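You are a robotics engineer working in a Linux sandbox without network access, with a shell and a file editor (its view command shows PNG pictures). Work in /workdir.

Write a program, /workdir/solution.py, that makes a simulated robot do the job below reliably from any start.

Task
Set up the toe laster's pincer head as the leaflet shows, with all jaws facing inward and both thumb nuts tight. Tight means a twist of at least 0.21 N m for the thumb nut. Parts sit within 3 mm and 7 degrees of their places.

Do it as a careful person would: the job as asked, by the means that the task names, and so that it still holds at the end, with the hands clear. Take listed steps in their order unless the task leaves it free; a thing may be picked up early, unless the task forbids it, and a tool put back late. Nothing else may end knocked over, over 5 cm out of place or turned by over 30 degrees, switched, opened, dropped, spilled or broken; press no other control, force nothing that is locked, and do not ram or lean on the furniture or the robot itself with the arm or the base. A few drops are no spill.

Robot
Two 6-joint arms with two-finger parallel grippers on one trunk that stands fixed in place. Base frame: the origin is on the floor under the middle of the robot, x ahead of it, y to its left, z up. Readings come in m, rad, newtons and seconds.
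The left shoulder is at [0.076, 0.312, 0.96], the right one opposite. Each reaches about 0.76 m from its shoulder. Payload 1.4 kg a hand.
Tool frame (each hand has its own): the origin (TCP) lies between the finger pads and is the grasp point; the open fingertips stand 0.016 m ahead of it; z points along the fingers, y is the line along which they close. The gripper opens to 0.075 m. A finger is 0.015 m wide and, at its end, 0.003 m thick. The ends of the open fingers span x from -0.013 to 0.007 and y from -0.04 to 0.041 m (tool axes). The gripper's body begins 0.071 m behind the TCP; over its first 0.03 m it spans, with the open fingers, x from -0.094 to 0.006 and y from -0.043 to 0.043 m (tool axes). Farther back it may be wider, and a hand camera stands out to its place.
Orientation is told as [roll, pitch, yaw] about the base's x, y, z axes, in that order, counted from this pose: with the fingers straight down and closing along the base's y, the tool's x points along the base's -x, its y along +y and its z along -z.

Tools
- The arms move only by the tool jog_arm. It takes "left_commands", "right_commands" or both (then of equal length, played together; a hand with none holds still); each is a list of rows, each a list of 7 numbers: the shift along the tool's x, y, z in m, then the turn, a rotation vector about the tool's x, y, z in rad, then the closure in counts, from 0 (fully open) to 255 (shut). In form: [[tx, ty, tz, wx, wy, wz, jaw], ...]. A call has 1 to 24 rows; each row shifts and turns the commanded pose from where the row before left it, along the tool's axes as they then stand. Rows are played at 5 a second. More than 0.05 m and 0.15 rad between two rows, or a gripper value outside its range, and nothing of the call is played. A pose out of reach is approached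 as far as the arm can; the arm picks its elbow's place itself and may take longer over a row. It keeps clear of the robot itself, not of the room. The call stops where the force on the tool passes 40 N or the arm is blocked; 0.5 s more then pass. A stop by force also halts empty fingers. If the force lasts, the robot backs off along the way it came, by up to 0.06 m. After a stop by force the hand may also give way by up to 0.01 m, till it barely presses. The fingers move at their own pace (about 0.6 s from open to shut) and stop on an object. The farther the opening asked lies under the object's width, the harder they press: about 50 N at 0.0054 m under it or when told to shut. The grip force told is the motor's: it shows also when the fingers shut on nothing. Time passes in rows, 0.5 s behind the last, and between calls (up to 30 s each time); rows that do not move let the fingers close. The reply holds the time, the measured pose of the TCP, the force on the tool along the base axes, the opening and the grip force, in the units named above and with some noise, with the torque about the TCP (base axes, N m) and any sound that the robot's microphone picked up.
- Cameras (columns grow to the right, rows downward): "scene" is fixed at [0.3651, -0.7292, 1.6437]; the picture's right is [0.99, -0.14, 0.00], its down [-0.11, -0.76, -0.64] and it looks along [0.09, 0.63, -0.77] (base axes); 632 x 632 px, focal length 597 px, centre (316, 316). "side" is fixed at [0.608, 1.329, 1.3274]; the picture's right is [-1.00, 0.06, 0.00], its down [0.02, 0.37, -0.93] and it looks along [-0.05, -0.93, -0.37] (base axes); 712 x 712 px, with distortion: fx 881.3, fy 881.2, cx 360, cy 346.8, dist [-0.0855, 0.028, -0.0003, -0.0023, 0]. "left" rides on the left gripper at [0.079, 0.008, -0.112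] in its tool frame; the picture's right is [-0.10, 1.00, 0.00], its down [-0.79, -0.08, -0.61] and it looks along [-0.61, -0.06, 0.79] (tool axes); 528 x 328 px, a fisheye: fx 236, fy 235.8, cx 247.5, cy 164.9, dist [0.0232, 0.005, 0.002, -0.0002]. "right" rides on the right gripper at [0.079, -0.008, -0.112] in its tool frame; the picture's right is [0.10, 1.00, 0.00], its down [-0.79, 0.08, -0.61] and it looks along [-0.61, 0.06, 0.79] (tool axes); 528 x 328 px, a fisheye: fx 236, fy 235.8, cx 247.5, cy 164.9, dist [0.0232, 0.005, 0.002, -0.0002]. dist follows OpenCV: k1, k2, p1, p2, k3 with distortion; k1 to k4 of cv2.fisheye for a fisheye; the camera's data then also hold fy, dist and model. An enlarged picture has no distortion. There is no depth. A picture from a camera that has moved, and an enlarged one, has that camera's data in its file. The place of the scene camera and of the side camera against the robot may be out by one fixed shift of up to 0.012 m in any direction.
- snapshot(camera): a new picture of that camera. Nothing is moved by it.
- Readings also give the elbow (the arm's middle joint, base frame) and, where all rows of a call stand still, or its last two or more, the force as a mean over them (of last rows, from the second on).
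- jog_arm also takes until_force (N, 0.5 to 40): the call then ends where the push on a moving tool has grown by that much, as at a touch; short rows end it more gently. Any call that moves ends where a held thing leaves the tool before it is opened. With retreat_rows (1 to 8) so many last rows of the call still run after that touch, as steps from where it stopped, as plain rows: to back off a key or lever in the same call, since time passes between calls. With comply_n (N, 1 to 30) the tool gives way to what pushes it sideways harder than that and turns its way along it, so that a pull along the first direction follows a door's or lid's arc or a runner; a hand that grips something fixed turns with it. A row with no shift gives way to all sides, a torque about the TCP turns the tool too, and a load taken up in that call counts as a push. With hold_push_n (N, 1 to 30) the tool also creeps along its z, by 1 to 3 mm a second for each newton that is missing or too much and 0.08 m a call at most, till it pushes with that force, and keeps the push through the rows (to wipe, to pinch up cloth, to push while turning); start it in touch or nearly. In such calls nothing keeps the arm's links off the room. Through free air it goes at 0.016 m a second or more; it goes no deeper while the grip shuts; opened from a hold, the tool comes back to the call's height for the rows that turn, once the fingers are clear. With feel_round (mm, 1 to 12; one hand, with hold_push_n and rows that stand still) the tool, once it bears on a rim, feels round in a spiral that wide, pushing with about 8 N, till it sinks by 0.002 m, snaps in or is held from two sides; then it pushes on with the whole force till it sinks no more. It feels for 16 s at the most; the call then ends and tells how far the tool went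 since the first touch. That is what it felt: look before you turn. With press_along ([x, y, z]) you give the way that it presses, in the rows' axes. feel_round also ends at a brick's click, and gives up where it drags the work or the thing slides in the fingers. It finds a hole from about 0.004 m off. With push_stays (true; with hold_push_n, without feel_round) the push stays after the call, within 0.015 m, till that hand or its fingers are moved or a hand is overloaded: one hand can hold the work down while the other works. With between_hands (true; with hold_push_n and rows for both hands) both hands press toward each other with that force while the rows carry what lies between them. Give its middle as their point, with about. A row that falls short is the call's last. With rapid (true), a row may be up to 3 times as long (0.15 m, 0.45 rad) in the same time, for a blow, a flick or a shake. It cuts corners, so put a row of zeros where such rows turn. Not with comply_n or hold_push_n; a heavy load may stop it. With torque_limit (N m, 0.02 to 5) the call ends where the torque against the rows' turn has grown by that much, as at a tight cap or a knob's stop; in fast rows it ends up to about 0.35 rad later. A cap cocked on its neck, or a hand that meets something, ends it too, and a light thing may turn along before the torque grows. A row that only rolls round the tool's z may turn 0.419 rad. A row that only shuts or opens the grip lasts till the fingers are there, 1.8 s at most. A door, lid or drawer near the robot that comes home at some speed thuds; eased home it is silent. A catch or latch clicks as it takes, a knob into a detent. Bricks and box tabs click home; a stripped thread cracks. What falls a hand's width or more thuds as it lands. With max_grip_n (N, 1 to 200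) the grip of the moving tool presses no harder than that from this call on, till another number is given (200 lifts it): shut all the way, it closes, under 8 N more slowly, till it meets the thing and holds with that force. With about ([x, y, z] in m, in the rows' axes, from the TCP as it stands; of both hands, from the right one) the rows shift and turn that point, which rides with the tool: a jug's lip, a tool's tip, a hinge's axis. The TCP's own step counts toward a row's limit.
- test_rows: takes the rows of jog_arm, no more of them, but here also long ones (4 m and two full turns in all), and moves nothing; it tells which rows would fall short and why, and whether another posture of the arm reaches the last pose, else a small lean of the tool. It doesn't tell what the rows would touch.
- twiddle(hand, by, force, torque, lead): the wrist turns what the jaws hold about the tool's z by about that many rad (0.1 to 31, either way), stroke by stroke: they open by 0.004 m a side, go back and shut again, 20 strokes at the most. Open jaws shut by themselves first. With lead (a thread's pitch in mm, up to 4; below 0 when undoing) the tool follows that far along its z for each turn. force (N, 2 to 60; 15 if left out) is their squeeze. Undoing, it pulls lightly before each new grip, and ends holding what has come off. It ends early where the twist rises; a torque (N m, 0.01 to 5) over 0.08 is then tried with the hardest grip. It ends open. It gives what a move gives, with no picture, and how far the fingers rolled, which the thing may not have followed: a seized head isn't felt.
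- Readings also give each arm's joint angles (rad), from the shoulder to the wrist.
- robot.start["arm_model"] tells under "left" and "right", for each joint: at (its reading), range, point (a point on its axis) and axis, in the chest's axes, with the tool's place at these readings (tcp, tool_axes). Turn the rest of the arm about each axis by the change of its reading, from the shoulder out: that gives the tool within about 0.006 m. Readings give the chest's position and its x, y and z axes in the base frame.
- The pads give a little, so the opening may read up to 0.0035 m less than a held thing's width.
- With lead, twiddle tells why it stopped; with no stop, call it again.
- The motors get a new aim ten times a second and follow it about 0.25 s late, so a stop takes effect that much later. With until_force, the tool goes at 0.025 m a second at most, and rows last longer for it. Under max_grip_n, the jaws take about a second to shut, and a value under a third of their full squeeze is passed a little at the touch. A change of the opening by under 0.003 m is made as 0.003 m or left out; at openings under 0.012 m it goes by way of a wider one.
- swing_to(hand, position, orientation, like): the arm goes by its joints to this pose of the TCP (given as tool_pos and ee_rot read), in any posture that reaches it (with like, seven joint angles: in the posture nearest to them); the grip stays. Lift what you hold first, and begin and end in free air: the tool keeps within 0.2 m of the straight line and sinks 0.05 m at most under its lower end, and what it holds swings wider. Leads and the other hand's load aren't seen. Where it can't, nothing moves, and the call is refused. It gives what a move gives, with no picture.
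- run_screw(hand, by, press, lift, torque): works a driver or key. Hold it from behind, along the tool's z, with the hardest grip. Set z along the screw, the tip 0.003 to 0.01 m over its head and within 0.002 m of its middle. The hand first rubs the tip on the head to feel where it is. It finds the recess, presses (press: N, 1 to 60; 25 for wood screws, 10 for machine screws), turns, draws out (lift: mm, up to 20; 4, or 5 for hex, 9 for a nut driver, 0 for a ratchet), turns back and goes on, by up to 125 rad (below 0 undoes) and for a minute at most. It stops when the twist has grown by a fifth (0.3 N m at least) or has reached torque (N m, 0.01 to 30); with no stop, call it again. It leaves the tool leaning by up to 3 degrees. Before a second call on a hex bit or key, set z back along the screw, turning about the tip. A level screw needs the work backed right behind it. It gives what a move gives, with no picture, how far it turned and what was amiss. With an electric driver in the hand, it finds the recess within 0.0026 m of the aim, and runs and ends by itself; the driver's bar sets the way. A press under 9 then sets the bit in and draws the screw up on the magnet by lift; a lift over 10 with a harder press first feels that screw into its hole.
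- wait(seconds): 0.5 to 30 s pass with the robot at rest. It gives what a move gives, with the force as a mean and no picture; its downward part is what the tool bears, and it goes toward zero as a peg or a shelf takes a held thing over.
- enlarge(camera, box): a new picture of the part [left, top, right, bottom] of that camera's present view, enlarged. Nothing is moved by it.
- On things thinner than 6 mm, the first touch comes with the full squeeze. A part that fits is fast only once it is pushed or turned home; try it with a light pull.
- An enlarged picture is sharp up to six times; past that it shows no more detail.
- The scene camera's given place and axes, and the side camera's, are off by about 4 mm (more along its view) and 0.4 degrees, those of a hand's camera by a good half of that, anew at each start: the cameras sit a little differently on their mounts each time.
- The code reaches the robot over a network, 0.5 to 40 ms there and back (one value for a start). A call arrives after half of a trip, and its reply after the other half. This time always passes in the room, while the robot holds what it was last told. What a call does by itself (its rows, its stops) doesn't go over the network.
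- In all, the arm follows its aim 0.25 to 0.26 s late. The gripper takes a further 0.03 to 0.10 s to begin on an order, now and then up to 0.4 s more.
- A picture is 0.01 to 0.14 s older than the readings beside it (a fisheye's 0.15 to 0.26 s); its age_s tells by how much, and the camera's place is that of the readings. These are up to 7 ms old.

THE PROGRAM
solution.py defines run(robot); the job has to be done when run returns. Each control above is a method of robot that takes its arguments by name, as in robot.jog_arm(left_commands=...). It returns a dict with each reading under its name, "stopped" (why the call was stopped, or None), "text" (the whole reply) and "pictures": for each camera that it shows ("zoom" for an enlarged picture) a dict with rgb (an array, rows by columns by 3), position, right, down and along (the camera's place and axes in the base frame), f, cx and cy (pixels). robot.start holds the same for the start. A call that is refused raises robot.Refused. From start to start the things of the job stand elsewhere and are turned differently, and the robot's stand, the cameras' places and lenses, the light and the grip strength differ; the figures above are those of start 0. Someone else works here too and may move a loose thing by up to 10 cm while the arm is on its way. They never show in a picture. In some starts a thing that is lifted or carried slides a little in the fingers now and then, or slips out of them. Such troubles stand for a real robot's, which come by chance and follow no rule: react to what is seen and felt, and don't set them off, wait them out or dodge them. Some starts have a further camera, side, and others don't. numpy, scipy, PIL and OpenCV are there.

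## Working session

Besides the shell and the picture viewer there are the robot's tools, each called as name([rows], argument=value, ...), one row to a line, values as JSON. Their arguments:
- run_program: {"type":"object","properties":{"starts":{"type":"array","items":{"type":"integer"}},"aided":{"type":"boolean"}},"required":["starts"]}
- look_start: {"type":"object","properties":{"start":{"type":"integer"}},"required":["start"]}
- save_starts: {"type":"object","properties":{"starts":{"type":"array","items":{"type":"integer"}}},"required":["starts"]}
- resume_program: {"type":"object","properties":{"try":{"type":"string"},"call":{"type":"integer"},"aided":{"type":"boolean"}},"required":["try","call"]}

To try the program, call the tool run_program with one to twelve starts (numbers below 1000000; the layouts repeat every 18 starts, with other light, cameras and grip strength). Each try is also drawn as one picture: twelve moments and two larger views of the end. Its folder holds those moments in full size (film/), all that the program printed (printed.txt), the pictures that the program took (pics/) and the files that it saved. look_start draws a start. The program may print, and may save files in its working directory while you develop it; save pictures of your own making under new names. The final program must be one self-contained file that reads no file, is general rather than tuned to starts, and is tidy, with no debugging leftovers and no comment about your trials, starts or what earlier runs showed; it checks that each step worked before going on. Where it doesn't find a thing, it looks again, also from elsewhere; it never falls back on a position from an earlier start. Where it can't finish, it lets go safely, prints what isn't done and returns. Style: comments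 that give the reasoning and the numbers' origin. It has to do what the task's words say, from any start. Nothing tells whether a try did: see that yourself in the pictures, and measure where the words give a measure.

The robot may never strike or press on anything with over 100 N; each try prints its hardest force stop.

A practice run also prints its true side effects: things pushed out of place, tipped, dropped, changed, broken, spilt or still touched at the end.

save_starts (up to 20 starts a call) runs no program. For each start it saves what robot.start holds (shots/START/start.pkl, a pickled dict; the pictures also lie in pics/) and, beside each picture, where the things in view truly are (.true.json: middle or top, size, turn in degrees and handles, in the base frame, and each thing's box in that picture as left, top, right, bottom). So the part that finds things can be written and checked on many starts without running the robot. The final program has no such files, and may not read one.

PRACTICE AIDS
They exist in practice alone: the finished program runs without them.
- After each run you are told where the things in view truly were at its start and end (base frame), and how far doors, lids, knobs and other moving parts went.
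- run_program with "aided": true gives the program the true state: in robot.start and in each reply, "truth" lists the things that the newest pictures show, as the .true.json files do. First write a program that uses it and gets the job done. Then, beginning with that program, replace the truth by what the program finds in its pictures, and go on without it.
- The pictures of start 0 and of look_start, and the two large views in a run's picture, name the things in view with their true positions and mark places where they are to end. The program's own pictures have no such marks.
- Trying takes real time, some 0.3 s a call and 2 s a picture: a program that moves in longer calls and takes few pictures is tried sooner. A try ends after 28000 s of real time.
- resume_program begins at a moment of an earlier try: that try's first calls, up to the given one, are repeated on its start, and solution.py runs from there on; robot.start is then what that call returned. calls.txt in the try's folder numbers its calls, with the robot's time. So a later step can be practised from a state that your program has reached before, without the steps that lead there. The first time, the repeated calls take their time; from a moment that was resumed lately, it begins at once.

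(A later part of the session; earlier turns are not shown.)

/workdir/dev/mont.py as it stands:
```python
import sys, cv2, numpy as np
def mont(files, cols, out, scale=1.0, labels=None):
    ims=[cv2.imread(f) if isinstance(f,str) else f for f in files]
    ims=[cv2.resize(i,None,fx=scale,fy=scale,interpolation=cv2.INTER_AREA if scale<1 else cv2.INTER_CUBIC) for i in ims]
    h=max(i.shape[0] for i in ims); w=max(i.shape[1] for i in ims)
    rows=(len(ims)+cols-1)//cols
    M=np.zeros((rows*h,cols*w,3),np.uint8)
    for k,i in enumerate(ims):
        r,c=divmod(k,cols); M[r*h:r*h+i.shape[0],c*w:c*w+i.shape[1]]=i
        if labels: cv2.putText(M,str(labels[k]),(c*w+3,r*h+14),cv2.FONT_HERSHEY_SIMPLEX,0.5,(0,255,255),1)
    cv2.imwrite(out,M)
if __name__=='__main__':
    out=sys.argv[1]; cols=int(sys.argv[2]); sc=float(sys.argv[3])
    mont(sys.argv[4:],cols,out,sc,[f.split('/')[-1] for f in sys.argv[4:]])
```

View /workdir/view/a.png

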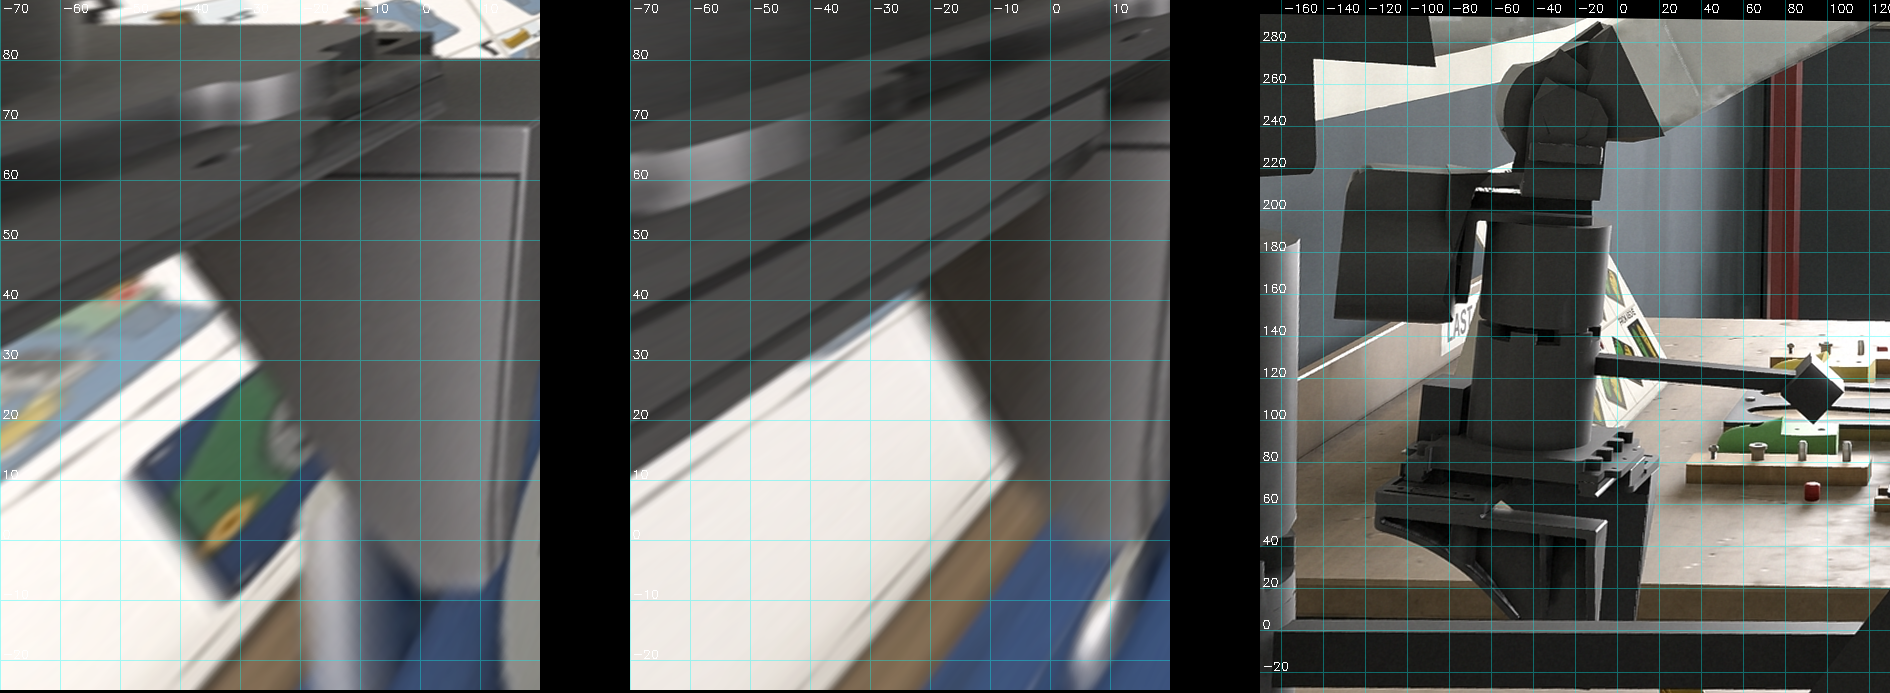

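View /workdir/view/b.png

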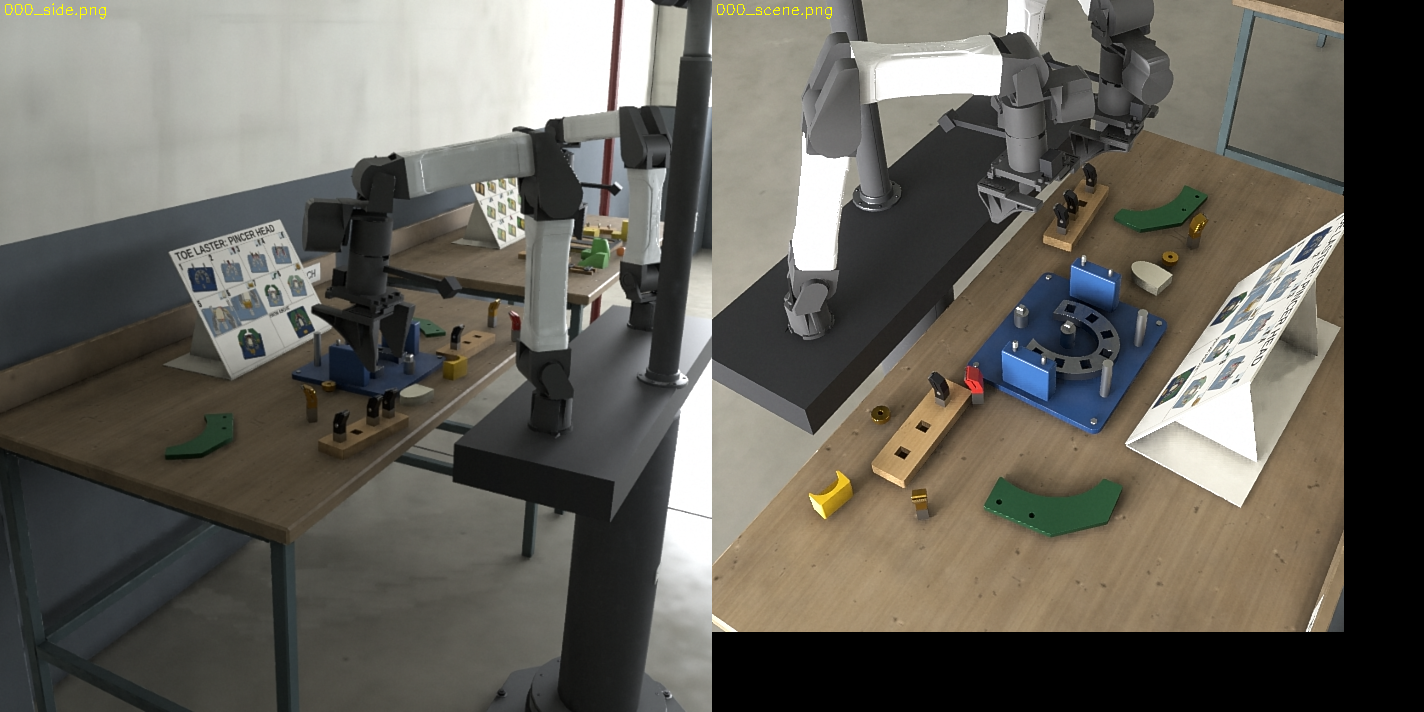

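```bash
cd /workdir && ls -la . src dev runs | head -120 && cat src/a_geom.py
```

```text
.:
total 40
drwxr-xr-x  9 agent agent 4096 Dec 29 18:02 .
drwxr-xr-x 22 root  root  4096 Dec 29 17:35 ..
drwxr-xr-x  3 agent agent 4096 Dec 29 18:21 dev
drwxr-xr-x  2 agent agent 4096 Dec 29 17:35 pics
drwxr-xr-x 11 agent agent 4096 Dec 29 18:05 runs
drwxr-xr-x 40 agent agent 4096 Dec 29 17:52 shots
-rw-r--r--  1 agent agent 3188 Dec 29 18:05 solution.py
drwxr-xr-x  2 agent agent 4096 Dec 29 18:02 src
drwxr-xr-x  3 agent agent 4096 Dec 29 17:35 start0
drwxr-xr-x  2 agent agent 4096 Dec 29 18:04 view

dev:
total 244
drwxr-xr-x 3 agent agent  4096 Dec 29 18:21 .
drwxr-xr-x 9 agent agent  4096 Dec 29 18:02 ..
drwxr-xr-x 2 agent agent  4096 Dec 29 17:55 __pycache__
-rw-r--r-- 1 agent agent  1723 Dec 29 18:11 cal1.py
-rw-r--r-- 1 agent agent  2662 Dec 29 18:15 cal2.py
-rw-r--r-- 1 agent agent  1199 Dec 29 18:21 cal3.py
-rw-r--r-- 1 agent agent 52583 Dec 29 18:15 cal_007_start3.pkl
-rw-r--r-- 1 agent agent 55335 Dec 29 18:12 cal_007_start5.pkl
-rw-r--r-- 1 agent agent 52583 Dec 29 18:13 cal_007_start8.pkl
-rw-r--r-- 1 agent agent  2237 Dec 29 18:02 fit_head.py
-rw-r--r-- 1 agent agent  1573 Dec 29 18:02 fit_head2.py
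-rw-r--r-- 1 agent agent  4099 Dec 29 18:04 fit_parts.py
-rw-r--r-- 1 agent agent  7145 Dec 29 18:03 head_fit.pkl
-rw-r--r-- 1 agent agent  7254 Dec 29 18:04 head_fit2.pkl
-rw-r--r-- 1 agent agent  3321 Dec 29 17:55 lib0.py
-rw-r--r-- 1 agent agent   811 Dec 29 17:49 mont.py
-rw-r--r-- 1 agent agent  1791 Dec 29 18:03 rect.py
-rw-r--r-- 1 agent agent   609 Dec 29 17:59 showlog.py
-rw-r--r-- 1 agent agent   585 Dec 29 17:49 truth.py
-rw-r--r-- 1 agent agent  5919 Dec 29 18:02 vis0.py

runs:
total 44
drwxr-xr-x 11 agent agent 4096 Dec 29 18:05 .
drwxr-xr-x  9 agent agent 4096 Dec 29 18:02 ..
drwxr-xr-x  4 agent agent 4096 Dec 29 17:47 002_start0
drwxr-xr-x  4 agent agent 4096 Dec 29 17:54 004_start1
drwxr-xr-x  4 agent agent 4096 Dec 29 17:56 005_start15
drwxr-xr-x  4 agent agent 4096 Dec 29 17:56 005_start5
drwxr-xr-x  4 agent agent 4096 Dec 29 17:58 006_start15
drwxr-xr-x  4 agent agent 4096 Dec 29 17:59 006_start5
drwxr-xr-x  4 agent agent 4096 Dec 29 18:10 007_start3
drwxr-xr-x  4 agent agent 4096 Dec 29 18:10 007_start5
drwxr-xr-x  4 agent agent 4096 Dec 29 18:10 007_start8

src:
total 20
drwxr-xr-x 2 agent agent 4096 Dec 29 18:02 .
drwxr-xr-x 9 agent agent 4096 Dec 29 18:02 ..
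-rw-r--r-- 1 agent agent 8449 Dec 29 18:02 a_geom.py
import numpy as np
import cv2
from scipy.spatial.transform import Rotation

MM = 0.001
DEG = np.pi / 180
EX, EY, EZ = np.eye(3)


# ---------------------------------------------------------------- frames

def rot(axis, angle):
    return Rotation.from_rotvec(np.asarray(axis, float) * angle).as_matrix()


def rot_z(a):
    c, s = np.cos(a), np.sin(a)
    return np.array([[c, -s, 0], [s, c, 0], [0, 0, 1]])


def frame(R=None, p=(0, 0, 0)):
    T = np.eye(4)
    if R is not None:
        T[:3, :3] = R
    T[:3, 3] = p
    return T


def inv(T):
    return frame(T[:3, :3].T, -T[:3, :3].T @ T[:3, 3])


def apply(T, P):
    return np.asarray(P) @ T[:3, :3].T + T[:3, 3]


def shifted(T, d):
    return frame(T[:3, :3], T[:3, 3] + d)


def nudged(T, x):
    """T shifted by x[:3] and turned about its own origin by x[3:], both in the parent's axes."""
    return frame(rot(x[3:6], 1) @ T[:3, :3], T[:3, 3] + x[:3])


def gap(A, B):
    """The nudge that takes B to A."""
    return np.r_[A[:3, 3] - B[:3, 3], Rotation.from_matrix(A[:3, :3] @ B[:3, :3].T).as_rotvec()]


def unit(v):
    return v / (np.linalg.norm(v, axis=-1, keepdims=True) + 1e-12)


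def heading(T):
    return np.arctan2(T[1, 0] - T[0, 1], T[0, 0] + T[1, 1])


def wrap(a):
    return (a + np.pi) % (2 * np.pi) - np.pi


# ---------------------------------------------------------------- solids

def box_ring(w, d, at=(0, 0), turn=0.0, corner=0.0):
    """Anticlockwise outline of a w by d rectangle, with rounded corners if asked."""
    pts = []
    for k, (sx, sy) in enumerate([(1, 1), (-1, 1), (-1, -1), (1, -1)]):
        for a in (np.linspace(0, 1, 6) + k) * np.pi / 2 if corner else [0]:
            pts.append([sx * (w / 2 - corner) + corner * np.cos(a), sy * (d / 2 - corner) + corner * np.sin(a)])
    return np.array(pts) @ rot_z(turn)[:2, :2].T + at


def arc(a, b, start, end, n, at=(0, 0)):
    t = np.linspace(start, end, n)
    return np.c_[a * np.cos(t), b * np.sin(t)] + at


def circle(d, at=(0, 0), n=20):
    return arc(d / 2, d / 2, 0, 2 * np.pi, n + 1, at)[:-1]


class Prism:
    """An outline (mm) with holes, drawn out along z from z0 to z1 and then set in place by pose.

    taper: the upper end's outline, where it differs. fillet: radius of rounded edges.
    hide: the edges that are not to be looked for ('b'ottom, 't'op, 's'ide)."""

    def __init__(self, outline, z0, z1, colour, holes=(), pose=None, taper=None, fillet=0.0, hide=''):
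        def oriented(ring, sign):
            ring = np.asarray(ring, float) * MM
            area = np.sum(ring[:, 0] * np.roll(ring[:, 1], -1) - ring[:, 1] * np.roll(ring[:, 0], -1))
            return ring if area * sign > 0 else ring[::-1]
        self.low = [oriented(outline, 1)] + [oriented(h, -1) for h in holes]
        self.high = self.low if taper is None else [oriented(taper, 1)]
        self.z0, self.z1, self.colour = z0 * MM, z1 * MM, colour
        self.pose = np.eye(4) if pose is None else pose
        self.back = inv(self.pose)
        self.fillet, self.hide = fillet * MM, hide
        self.rings = [(a + b) / 2 for a, b in zip(self.low, self.high)]
        self.a = np.vstack(self.rings)
        self.b = np.vstack([np.roll(r, -1, 0) for r in self.rings])
        self.lo, self.hi = self.a.min(0), self.a.max(0)

    def edges(self):
        """Rows of: both ends, the normals of the two faces that meet there, the fillet."""
        rows = []
        for low, high in zip(self.low, self.high):
            A, B = np.c_[low, np.full(len(low), self.z0)], np.c_[high, np.full(len(low), self.z1)]
            A2, B2 = np.roll(A, -1, 0), np.roll(B, -1, 0)
            wall = unit(np.cross(A2 - A, B - A))
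            up = np.tile(EZ, (len(A), 1))
            for tag, row in (('b', [A, A2, wall, -up]), ('t', [B, B2, wall, up]),
                             ('s', [A, B, wall, np.roll(wall, 1, 0)])):
                if tag not in self.hide:
                    rows.append(np.c_[apply(self.pose, row[0]), apply(self.pose, row[1]),
                                      row[2] @ self.pose[:3, :3].T, row[3] @ self.pose[:3, :3].T,
                                      np.full(len(A), 0 if tag == 'b' else self.fillet)])
        return np.vstack(rows) if rows else np.zeros((0, 13))

    def covers(self, Q):
        a, b = self.a, self.b
        x, y = Q[:, :1], Q[:, 1:2]
        cross = (a[:, 1] > y) != (b[:, 1] > y)
        at = a[:, 0] + (y - a[:, 1]) * (b[:, 0] - a[:, 0]) / (b[:, 1] - a[:, 1] + 1e-15)
        return (cross & (x < at)).sum(1) % 2 == 1

    def blocks(self, P, eye):
        """For each point: does this prism lie between it and the eye?"""
        P = apply(self.back, P)
        V = apply(self.back, eye) - P
        with np.errstate(divide='ignore', invalid='ignore'):
            t0, t1 = (np.r_[self.lo, self.z0] - P) / V, (np.r_[self.hi, self.z1] - P) / V
        ta, tb = np.maximum(np.fmin(t0, t1).max(1), 0), np.minimum(np.fmax(t0, t1).min(1), 1)
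        hit = ta < tb
        k = np.flatnonzero(hit)
        if len(k):
            q0, q1 = P[k, :2] + ta[k, None] * V[k, :2], P[k, :2] + tb[k, None] * V[k, :2]
            d, e = q1 - q0, self.b - self.a
            wx, wy = self.a[:, 0] - q0[:, :1], self.a[:, 1] - q0[:, 1:]
            det = d[:, :1] * e[:, 1] - d[:, 1:] * e[:, 0] + 1e-18
            t, u = (wx * e[:, 1] - wy * e[:, 0]) / det, (wx * d[:, 1:] - wy * d[:, :1]) / det
            hit[k] = ((t > 0) & (t < 1) & (u >= 0) & (u <= 1)).any(1) | self.covers((q0 + q1) / 2)
        return hit

    def distance(self, P):
        """Signed distance of points from the prism, below zero inside."""
        P = apply(self.back, P)
        e = self.b - self.a
        wx, wy = P[:, :1] - self.a[:, 0], P[:, 1:2] - self.a[:, 1]
        t = np.clip((wx * e[:, 0] + wy * e[:, 1]) / (e * e).sum(1), 0, 1)
        flat = np.sqrt(((wx - t * e[:, 0]) ** 2 + (wy - t * e[:, 1]) ** 2).min(1))
        flat = np.where(self.covers(P), -flat, flat)
        tall = np.maximum(self.z0 - P[:, 2], P[:, 2] - self.z1)
        return np.hypot(np.maximum(flat, 0), np.maximum(tall, 0)) + np.minimum(np.maximum(flat, tall), 0)


class Solid:
    """A union of prisms, with points strung along its edges every `step` mm."""

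    def __init__(self, prisms, step=1.5):
        self.prisms = prisms
        self.rows = np.vstack([p.edges() for p in prisms])
        length = np.linalg.norm(self.rows[:, 3:6] - self.rows[:, :3], axis=1)
        count = np.maximum(1, np.round(length / (step * MM)).astype(int))
        self.edge = np.repeat(np.arange(len(count)), count)
        self.frac = np.concatenate([(np.arange(n) + 0.5) / n for n in count])
        self.lay_points()
        self.corners = np.vstack([apply(p.pose, np.c_[p.low[0], np.full(len(p.low[0]), z)])
                                  for p in prisms for z in (p.z0, p.z1)])
        self.middle = (self.corners.min(0) + self.corners.max(0)) / 2
        self.radius = np.linalg.norm(self.corners - self.middle, axis=1).max()

    def lay_points(self):
        e = self.rows[self.edge]
        self.P = e[:, :3] + self.frac[:, None] * (e[:, 3:6] - e[:, :3])
        self.D = unit(e[:, 3:6] - e[:, :3])
        self.n1, self.n2, self.fillet = e[:, 6:9], e[:, 9:12], e[:, 12]
        # Faces that meet at under 25 degrees are a curved wall: they show an edge only in outline.
        self.sharp = (self.n1 * self.n2).sum(1) < np.cos(25 * DEG)

    def blocks(self, P, eye):
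        hit = np.zeros(len(P), bool)
        for prism in self.prisms:
            k = np.flatnonzero(~hit)
            hit[k] = prism.blocks(P[k], eye)
        return hit

    def seen_from(self, eye):
        """Indices of the edge points that show from there, their places and whether they are outline."""
        V = unit(eye - self.P)
        f1, f2 = (self.n1 * V).sum(1) > 0, (self.n2 * V).sum(1) > 0
        outline = f1 != f2
        k = np.flatnonzero(outline | (f1 & f2 & self.sharp & (self.fillet == 0)))
        mid = unit(self.n1[k] + self.n2[k])
        k = k[~self.blocks(self.P[k] + 0.25 * MM * mid + 0.3 * MM * V[k], eye)]
        # On a rounded edge the outline lies where the line of sight grazes the rounding.
        both = self.n1[k] + self.n2[k]
        graze = unit(np.cross(self.D[k], V[k]))
        graze *= np.sign((graze * both).sum(1))[:, None]
        centre = both / (1 + (self.n1[k] * self.n2[k]).sum(1))[:, None].clip(0.2)
        return k, self.P[k] + self.fillet[k, None] * (graze - centre), outline[k]
```

```bash
cd /workdir && cat dev/lib0.py dev/vis0.py
```

```text
import numpy as np, json, time, pickle, cv2
from scipy.spatial.transform import Rotation as Rot
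np.set_printoptions(precision=4,suppress=True,linewidth=170)
R0=np.diag([-1.,1,-1])
def Rx(a): c,s=np.cos(a),np.sin(a); return np.array([[1,0,0],[0,c,-s],[0,s,c]])
def Ry(a): c,s=np.cos(a),np.sin(a); return np.array([[c,0,s],[0,1,0],[-s,0,c]])
def Rz(a): c,s=np.cos(a),np.sin(a); return np.array([[c,-s,0],[s,c,0],[0,0,1]])
def T_(R=np.eye(3),p=(0,0,0)):
    T=np.eye(4);T[:3,:3]=R;T[:3,3]=p;return T
def rpy2R(r): return Rz(r[2])@Ry(r[1])@Rx(r[0])@R0
def R2rpy(R): return Rot.from_matrix(R@R0).as_euler('xyz')
def pose(r,h): return T_(rpy2R(r[h+'_ee_rot']),r[h+'_tool_pos'])
LO=np.array([-2.58309,-1.53589,0.03491,-1.53589,0.03491,-2.05949]);HI=np.array([3.01942,2.05949,3.05433,1.53589,3.10669,2.05949])
def fk(h,q):
    s=-1 if h=='left' else 1
    T=T_(Rz(s*q[0]),(0.06,-s*0.3,0.96))
    T=T@T_(Ry(q[1]),(0.02,0,0))@T_(Ry(q[2]-np.pi/2),(0,0,0.264))@T_(Ry(q[3]-np.pi/2),(0.245,0,0.06))
    T=T@T_(Rx(-s*(q[4]-np.pi/2)),(0,0,-0.074))@T_(Rz(-s*q[5]))@T_(R0,(-0.044,0,-0.1663))
    return T
def ik(h,T):
    s=-1 if h=='left' else 1
    R=T[:3,:3];W=T[:3,3]-0.1663*R[:,2]-0.044*R[:,0]-np.array([0.06,-s*0.3,0.96])
    a=np.arctan2(W[1],W[0]);M=Rz(-a)@R@R0
    p,x,z=Rot.from_matrix(M).as_euler('YXZ')
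    u=np.hypot(W[0],W[1])-0.02+0.074*np.sin(p);v=W[2]+0.074*np.cos(p)
    l1,l2=0.264,np.hypot(0.245,0.06);d=np.hypot(u,v)
    c=(d*d-l1*l1-l2*l2)/(2*l1*l2)
    if abs(c)>1: return None
    e=np.arccos(c);q2=np.arctan2(u,v)-np.arctan2(l2*np.sin(e),l1+l2*np.cos(e))
    q3=e+np.arctan2(0.06,0.245)
    q=np.array([s*a,q2,q3,p-q2-q3+np.pi,np.pi/2-s*x,-s*z])
    return q if np.all(q>LO) and np.all(q<HI) else None
def q6(r,h): return np.delete(np.array(r[h+'_joint angles']),2)
def loadcam(f):
    c=json.load(open(f+'.json'));c['rgb']=cv2.imread(f+'.png')[...,::-1].copy();return c
def ray(c,u,v):
    d=np.array(c['right'])*(u-c['cx'])/c['f']+np.array(c['down'])*(v-c['cy'])/c['f']+np.array(c['along']);return d/np.linalg.norm(d)
def onz(c,u,v,z):
    d=ray(c,u,v);p=np.array(c['position']);return p+d*(z-p[2])/d[2]
CAMP={'left':np.array([0.079,0.008,-0.112]),'right':np.array([0.079,-0.008,-0.112])}
def camR(h):
    s=1 if h=='right' else -1
    M=np.array([[0.10*s,1,0],[-0.79,0.08*s,-0.61],[-0.61,0.06*s,0.79]]).T
    u,_,v=np.linalg.svd(M);return u@v
def fisheye(Pc):
    r=np.hypot(Pc[:,0],Pc[:,1]);th=np.arctan2(r,Pc[:,2]);td=th*(1+0.0232*th**2+0.005*th**4+0.002*th**6-0.0002*th**8)
    return np.c_[247.5+236*td*Pc[:,0]/r,164.9+235.8*td*Pc[:,1]/r]
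def zoom_hand(robot,h,T,P,rad):
    C=T@T_(camR(h),CAMP[h]);pc=C[:3,:3].T@(np.array(P)-C[:3,3])
    uv=fisheye(pc[None])[0];w=236*rad/np.linalg.norm(pc)
    box=[max(0,uv[0]-w),max(0,uv[1]-w),min(528,uv[0]+w),min(328,uv[1]+w)]
    return robot.enlarge(camera=h,box=[int(round(b)) for b in box])
def zoom_fixed(robot,name,P,rad):
    c=robot.start['pictures'][name];d=np.array(P)-c['position'];z=d@c['along'];n=c['rgb'].shape[0]
    u=c['cx']+c['f']*(d@c['right'])/z;v=c['cy']+c['f']*(d@c['down'])/z;w=c['f']*rad/z
    return robot.enlarge(camera=name,box=[int(round(b)) for b in [max(0,u-w),max(0,v-w),min(n,u+w),min(n,v+w)]])
def swing(robot,h,T):
    return robot.swing_to(hand=h,position=[float(x) for x in T[:3,3]],orientation=[float(x) for x in R2rpy(T[:3,:3])])
import sys; sys.path.insert(0,'/workdir/src'); sys.path.insert(0,'/workdir/dev')
from a_geom import *
import pickle
from mont import mont
np.set_printoptions(precision=4,suppress=True,linewidth=170)
class View:
    def __init__(s,pic):
        s.rgb=pic['rgb'];s.f,s.cx,s.cy=pic['f'],pic['cx']-0.5,pic['cy']-0.5
        u,_,v=np.linalg.svd(np.array([pic['right'],pic['down'],pic['along']]).T)
        s.pose=frame(u@v,pic['position']);s.h,s.w=s.rgb.shape[:2]
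        s.log=cv2.GaussianBlur(np.log(s.rgb.astype(np.float32)+25),(0,0),0.9)
    def px(s,Pc): return Pc[:,:2]/Pc[:,2:]*s.f+[s.cx,s.cy]
def profiles(v,uv,n,reach):
    s=np.arange(-reach-1,reach+2,dtype=np.float32);t=np.c_[-n[:,1],n[:,0]]
    acc=0
    for o in (-2,0,2):
        X=uv[:,None,:]+s[None,:,None]*n[:,None,:]+o*t[:,None,:]
        acc=acc+cv2.remap(v.log,X[...,0].astype(np.float32),X[...,1].astype(np.float32),cv2.INTER_LINEAR,borderMode=cv2.BORDER_REPLICATE)
    return np.linalg.norm(acc[:,2:]-acc[:,:-2],axis=2)/6
def samples(v,S,M,mask=None):
    k,P,out=S.seen_from(inv(M)[:3,3]);Pc=apply(M,P);uv=v.px(Pc);d=v.px(apply(M,P+1e-4*S.D[k]))-uv
    ok=(Pc[:,2]>0.02)&(uv.min(1)>4)&(uv[:,0]<v.w-5)&(uv[:,1]<v.h-5)&(np.linalg.norm(d,axis=1)>0.25e-4*v.f/Pc[:,2])
    d=unit(d);return k[ok],P[ok],uv[ok],np.c_[-d[ok,1],d[ok,0]]
def peaks(g,reach):
    pk=np.zeros_like(g);c=g[:,1:-1];m=(c>g[:,:-2])&(c>=g[:,2:]);pk[:,1:-1]=np.where(m,c,0)
    off=np.zeros_like(g);off[:,1:-1]=np.where(m,0.5*(g[:,:-2]-g[:,2:])/(g[:,:-2]-2*c+g[:,2:]-1e-9),0)
    return pk**2/(pk**2+0.03**2)*(0.5+0.5*pk/(pk.max(1,keepdims=True)+1e-9)),off+np.arange(-reach,reach+1)
def pick(st,pos,pred,sig):
    w=st*np.exp(-0.5*((pos-pred[:,None])/sig)**2);j=w.argmax(1);i=np.arange(len(j))
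    return pos[i,j],w[i,j]/(w.sum(1)+0.15)*st[i,j]
def fit(v,S,M,reaches=(20,10,5,3),prior=(0.02,0.1)):
    M0=M.copy()
    for reach in reaches:
        k,P,uv,n=samples(v,S,M)
        if len(k)<10: return M,0
        st,pos=peaks(profiles(v,uv,n,reach),reach)
        c=P.mean(0)
        for sig in (reach/2,reach/2.5,reach/3,reach/4):
            Pc=apply(M,P);pred=((v.px(Pc)-uv)*n).sum(1);s,w=pick(st,pos,pred,max(sig,0.8))
            g=np.c_[n,-(n*Pc[:,:2]/Pc[:,2:]).sum(1)]*v.f/Pc[:,2:];cc=apply(M,c)
            J=np.c_[g,np.cross(Pc-cc,g)];H=(J.T*w)@J/max(sig,1)**2/8+np.diag([1/prior[0]**2]*3+[1/prior[1]**2]*3)
            x=np.linalg.solve(H,(J.T*w)@(s-pred)/max(sig,1)**2/8)
            R=rot(x[3:],1);M=frame(R,cc+x[:3]-R@cc)@M
    return M,w.mean()
def draw(v,S,M,img=None,col=(0,255,0),z=2):
    if img is None: img=cv2.resize(v.rgb[...,::-1],None,fx=z,fy=z,interpolation=cv2.INTER_CUBIC)
    k,P,uv,n=samples(v,S,M)
    for p in (uv+0.5)*z-0.5: cv2.circle(img,tuple(int(round(x*16)) for x in p),14,col,-1,cv2.LINE_AA,4)
    return img
def bundle(make,par,free,views,Ms,rounds=(8,5,3,3),priors=None,extra=None):
    """joint fit of model parameters (mm) and per-view poses"""
    par=dict(par)
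    for reach in rounds:
        S=make(par);dP=[]
        for f in free:
            p=dict(par);p[f]+=0.01;S2=make(p);S2.edge,S2.frac=S.edge,S.frac;S2.lay_points();dP.append((S2.P-S.P)/0.01)
        dP=np.array(dP);nf=len(free);H=np.zeros((nf+6*len(views),)*2);b=np.zeros(len(H));res=[]
        for i,v in enumerate(views):
            M=Ms[i];k,P,uv,n=samples(v,S,M)
            idx=np.r_[np.arange(nf),nf+6*i+np.arange(6)]
            H[idx[nf:],idx[nf:]]+=[1/0.01**2]*3+[1/0.05**2]*3
            if len(k)<10: continue
            st,pos=peaks(profiles(v,uv,n,reach),reach);s,w=pick(st,pos,np.zeros(len(k)),reach/2)
            Pc=apply(M,P);g=np.c_[n,-(n*Pc[:,:2]/Pc[:,2:]).sum(1)]*v.f/Pc[:,2:];cc=apply(M,S.middle)
            J=np.c_[np.einsum('fnj,nj->nf',dP[:,k],g@M[:3,:3]),g,np.cross(Pc-cc,g)]
            H[np.ix_(idx,idx)]+=(J.T*w)@J;b[idx]+=(J.T*w)@s;res.append(np.sqrt((w*s*s).sum()/w.sum()))
        H[np.arange(nf),np.arange(nf)]+=0.5
        x=np.linalg.solve(H,b)
        for j,f in enumerate(free): par[f]+=x[j]
        for i in range(len(views)):
            y=x[nf+6*i:nf+6*i+6];cc=apply(Ms[i],S.middle);R=rot(y[3:],1);Ms[i]=frame(R,cc+y[:3]-R@cc)@Ms[i]
    sd=np.sqrt(np.diag(np.linalg.inv(H))[:nf])
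    print('rms px',np.mean(res).round(2),' '.join(f'{f}={par[f]:.2f}({e:.2f})' for f,e in zip(free,sd)))
    return par,Ms
def load(runs):
    L=[]
    for r in runs:
        for p in pickle.load(open(f'/workdir/runs/{r}/log.pkl','rb')): p['run']=r;L.append(p)
    return L
def edge_maps(v,k):
    im=cv2.resize(v.log,None,fx=1/k,fy=1/k,interpolation=cv2.INTER_AREA)
    gx=cv2.Sobel(im,cv2.CV_32F,1,0)/8;gy=cv2.Sobel(im,cv2.CV_32F,0,1)/8
    out=[]
    for a in np.arange(8)*np.pi/8:
        g=np.linalg.norm(gx*np.cos(a)+gy*np.sin(a),axis=2);h=np.linalg.norm(-gx*np.sin(a)+gy*np.cos(a),axis=2)
        g=np.maximum(g-h,0);g=g*g/(g*g+0.05**2)
        out.append(cv2.GaussianBlur(g,(0,0),0.8))
    return np.array(out)
def search(v,S,M,reach_px=60,rolls=(-6,-4,-2,0,2,4,6),scales=(1,),k=3):
    E=edge_maps(v,k);r=int(reach_px/k);Ep=np.pad(E,((0,0),(r+1,r+1),(r+1,r+1)),constant_values=0.12);best=(-1,)
    c=apply(M,S.middle);ax=unit(np.array([(v.w/2-v.cx)/v.f,(v.h/2-v.cy)/v.f,1]))
    for sc in scales:
      for a in rolls:
        M1=frame(rot(ax,a*DEG),ax*(sc-1)*np.linalg.norm(c))@M
        kk,P,uv,n=samples(v,S,M1)
        if len(kk)<10: continue
        st=max(1,len(kk)//300);uv,n=uv[::st],n[::st]
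        b=np.round(np.arctan2(n[:,1],n[:,0])/(np.pi/8)).astype(int)%8;ij=np.round((uv+0.5)/k-0.5).astype(int)
        acc=np.zeros((2*r+1,2*r+1),np.float32)
        for (x,y),o in zip(ij,b): acc+=Ep[o,y+1:y+2*r+2,x+1:x+2*r+2]
        acc/=len(ij);y,x=np.unravel_index(acc.argmax(),acc.shape)
        if acc[y,x]>best[0]:
            m=uv.mean(0);d0=unit(np.r_[(m-[v.cx,v.cy])/v.f,1]);d1=unit(np.r_[(m+k*np.array([x-r,y-r])-[v.cx,v.cy])/v.f,1])
            best=(acc[y,x],frame(rot(np.cross(d0,d1),1))@M1)
    return best[1] if len(best)>1 else M
```

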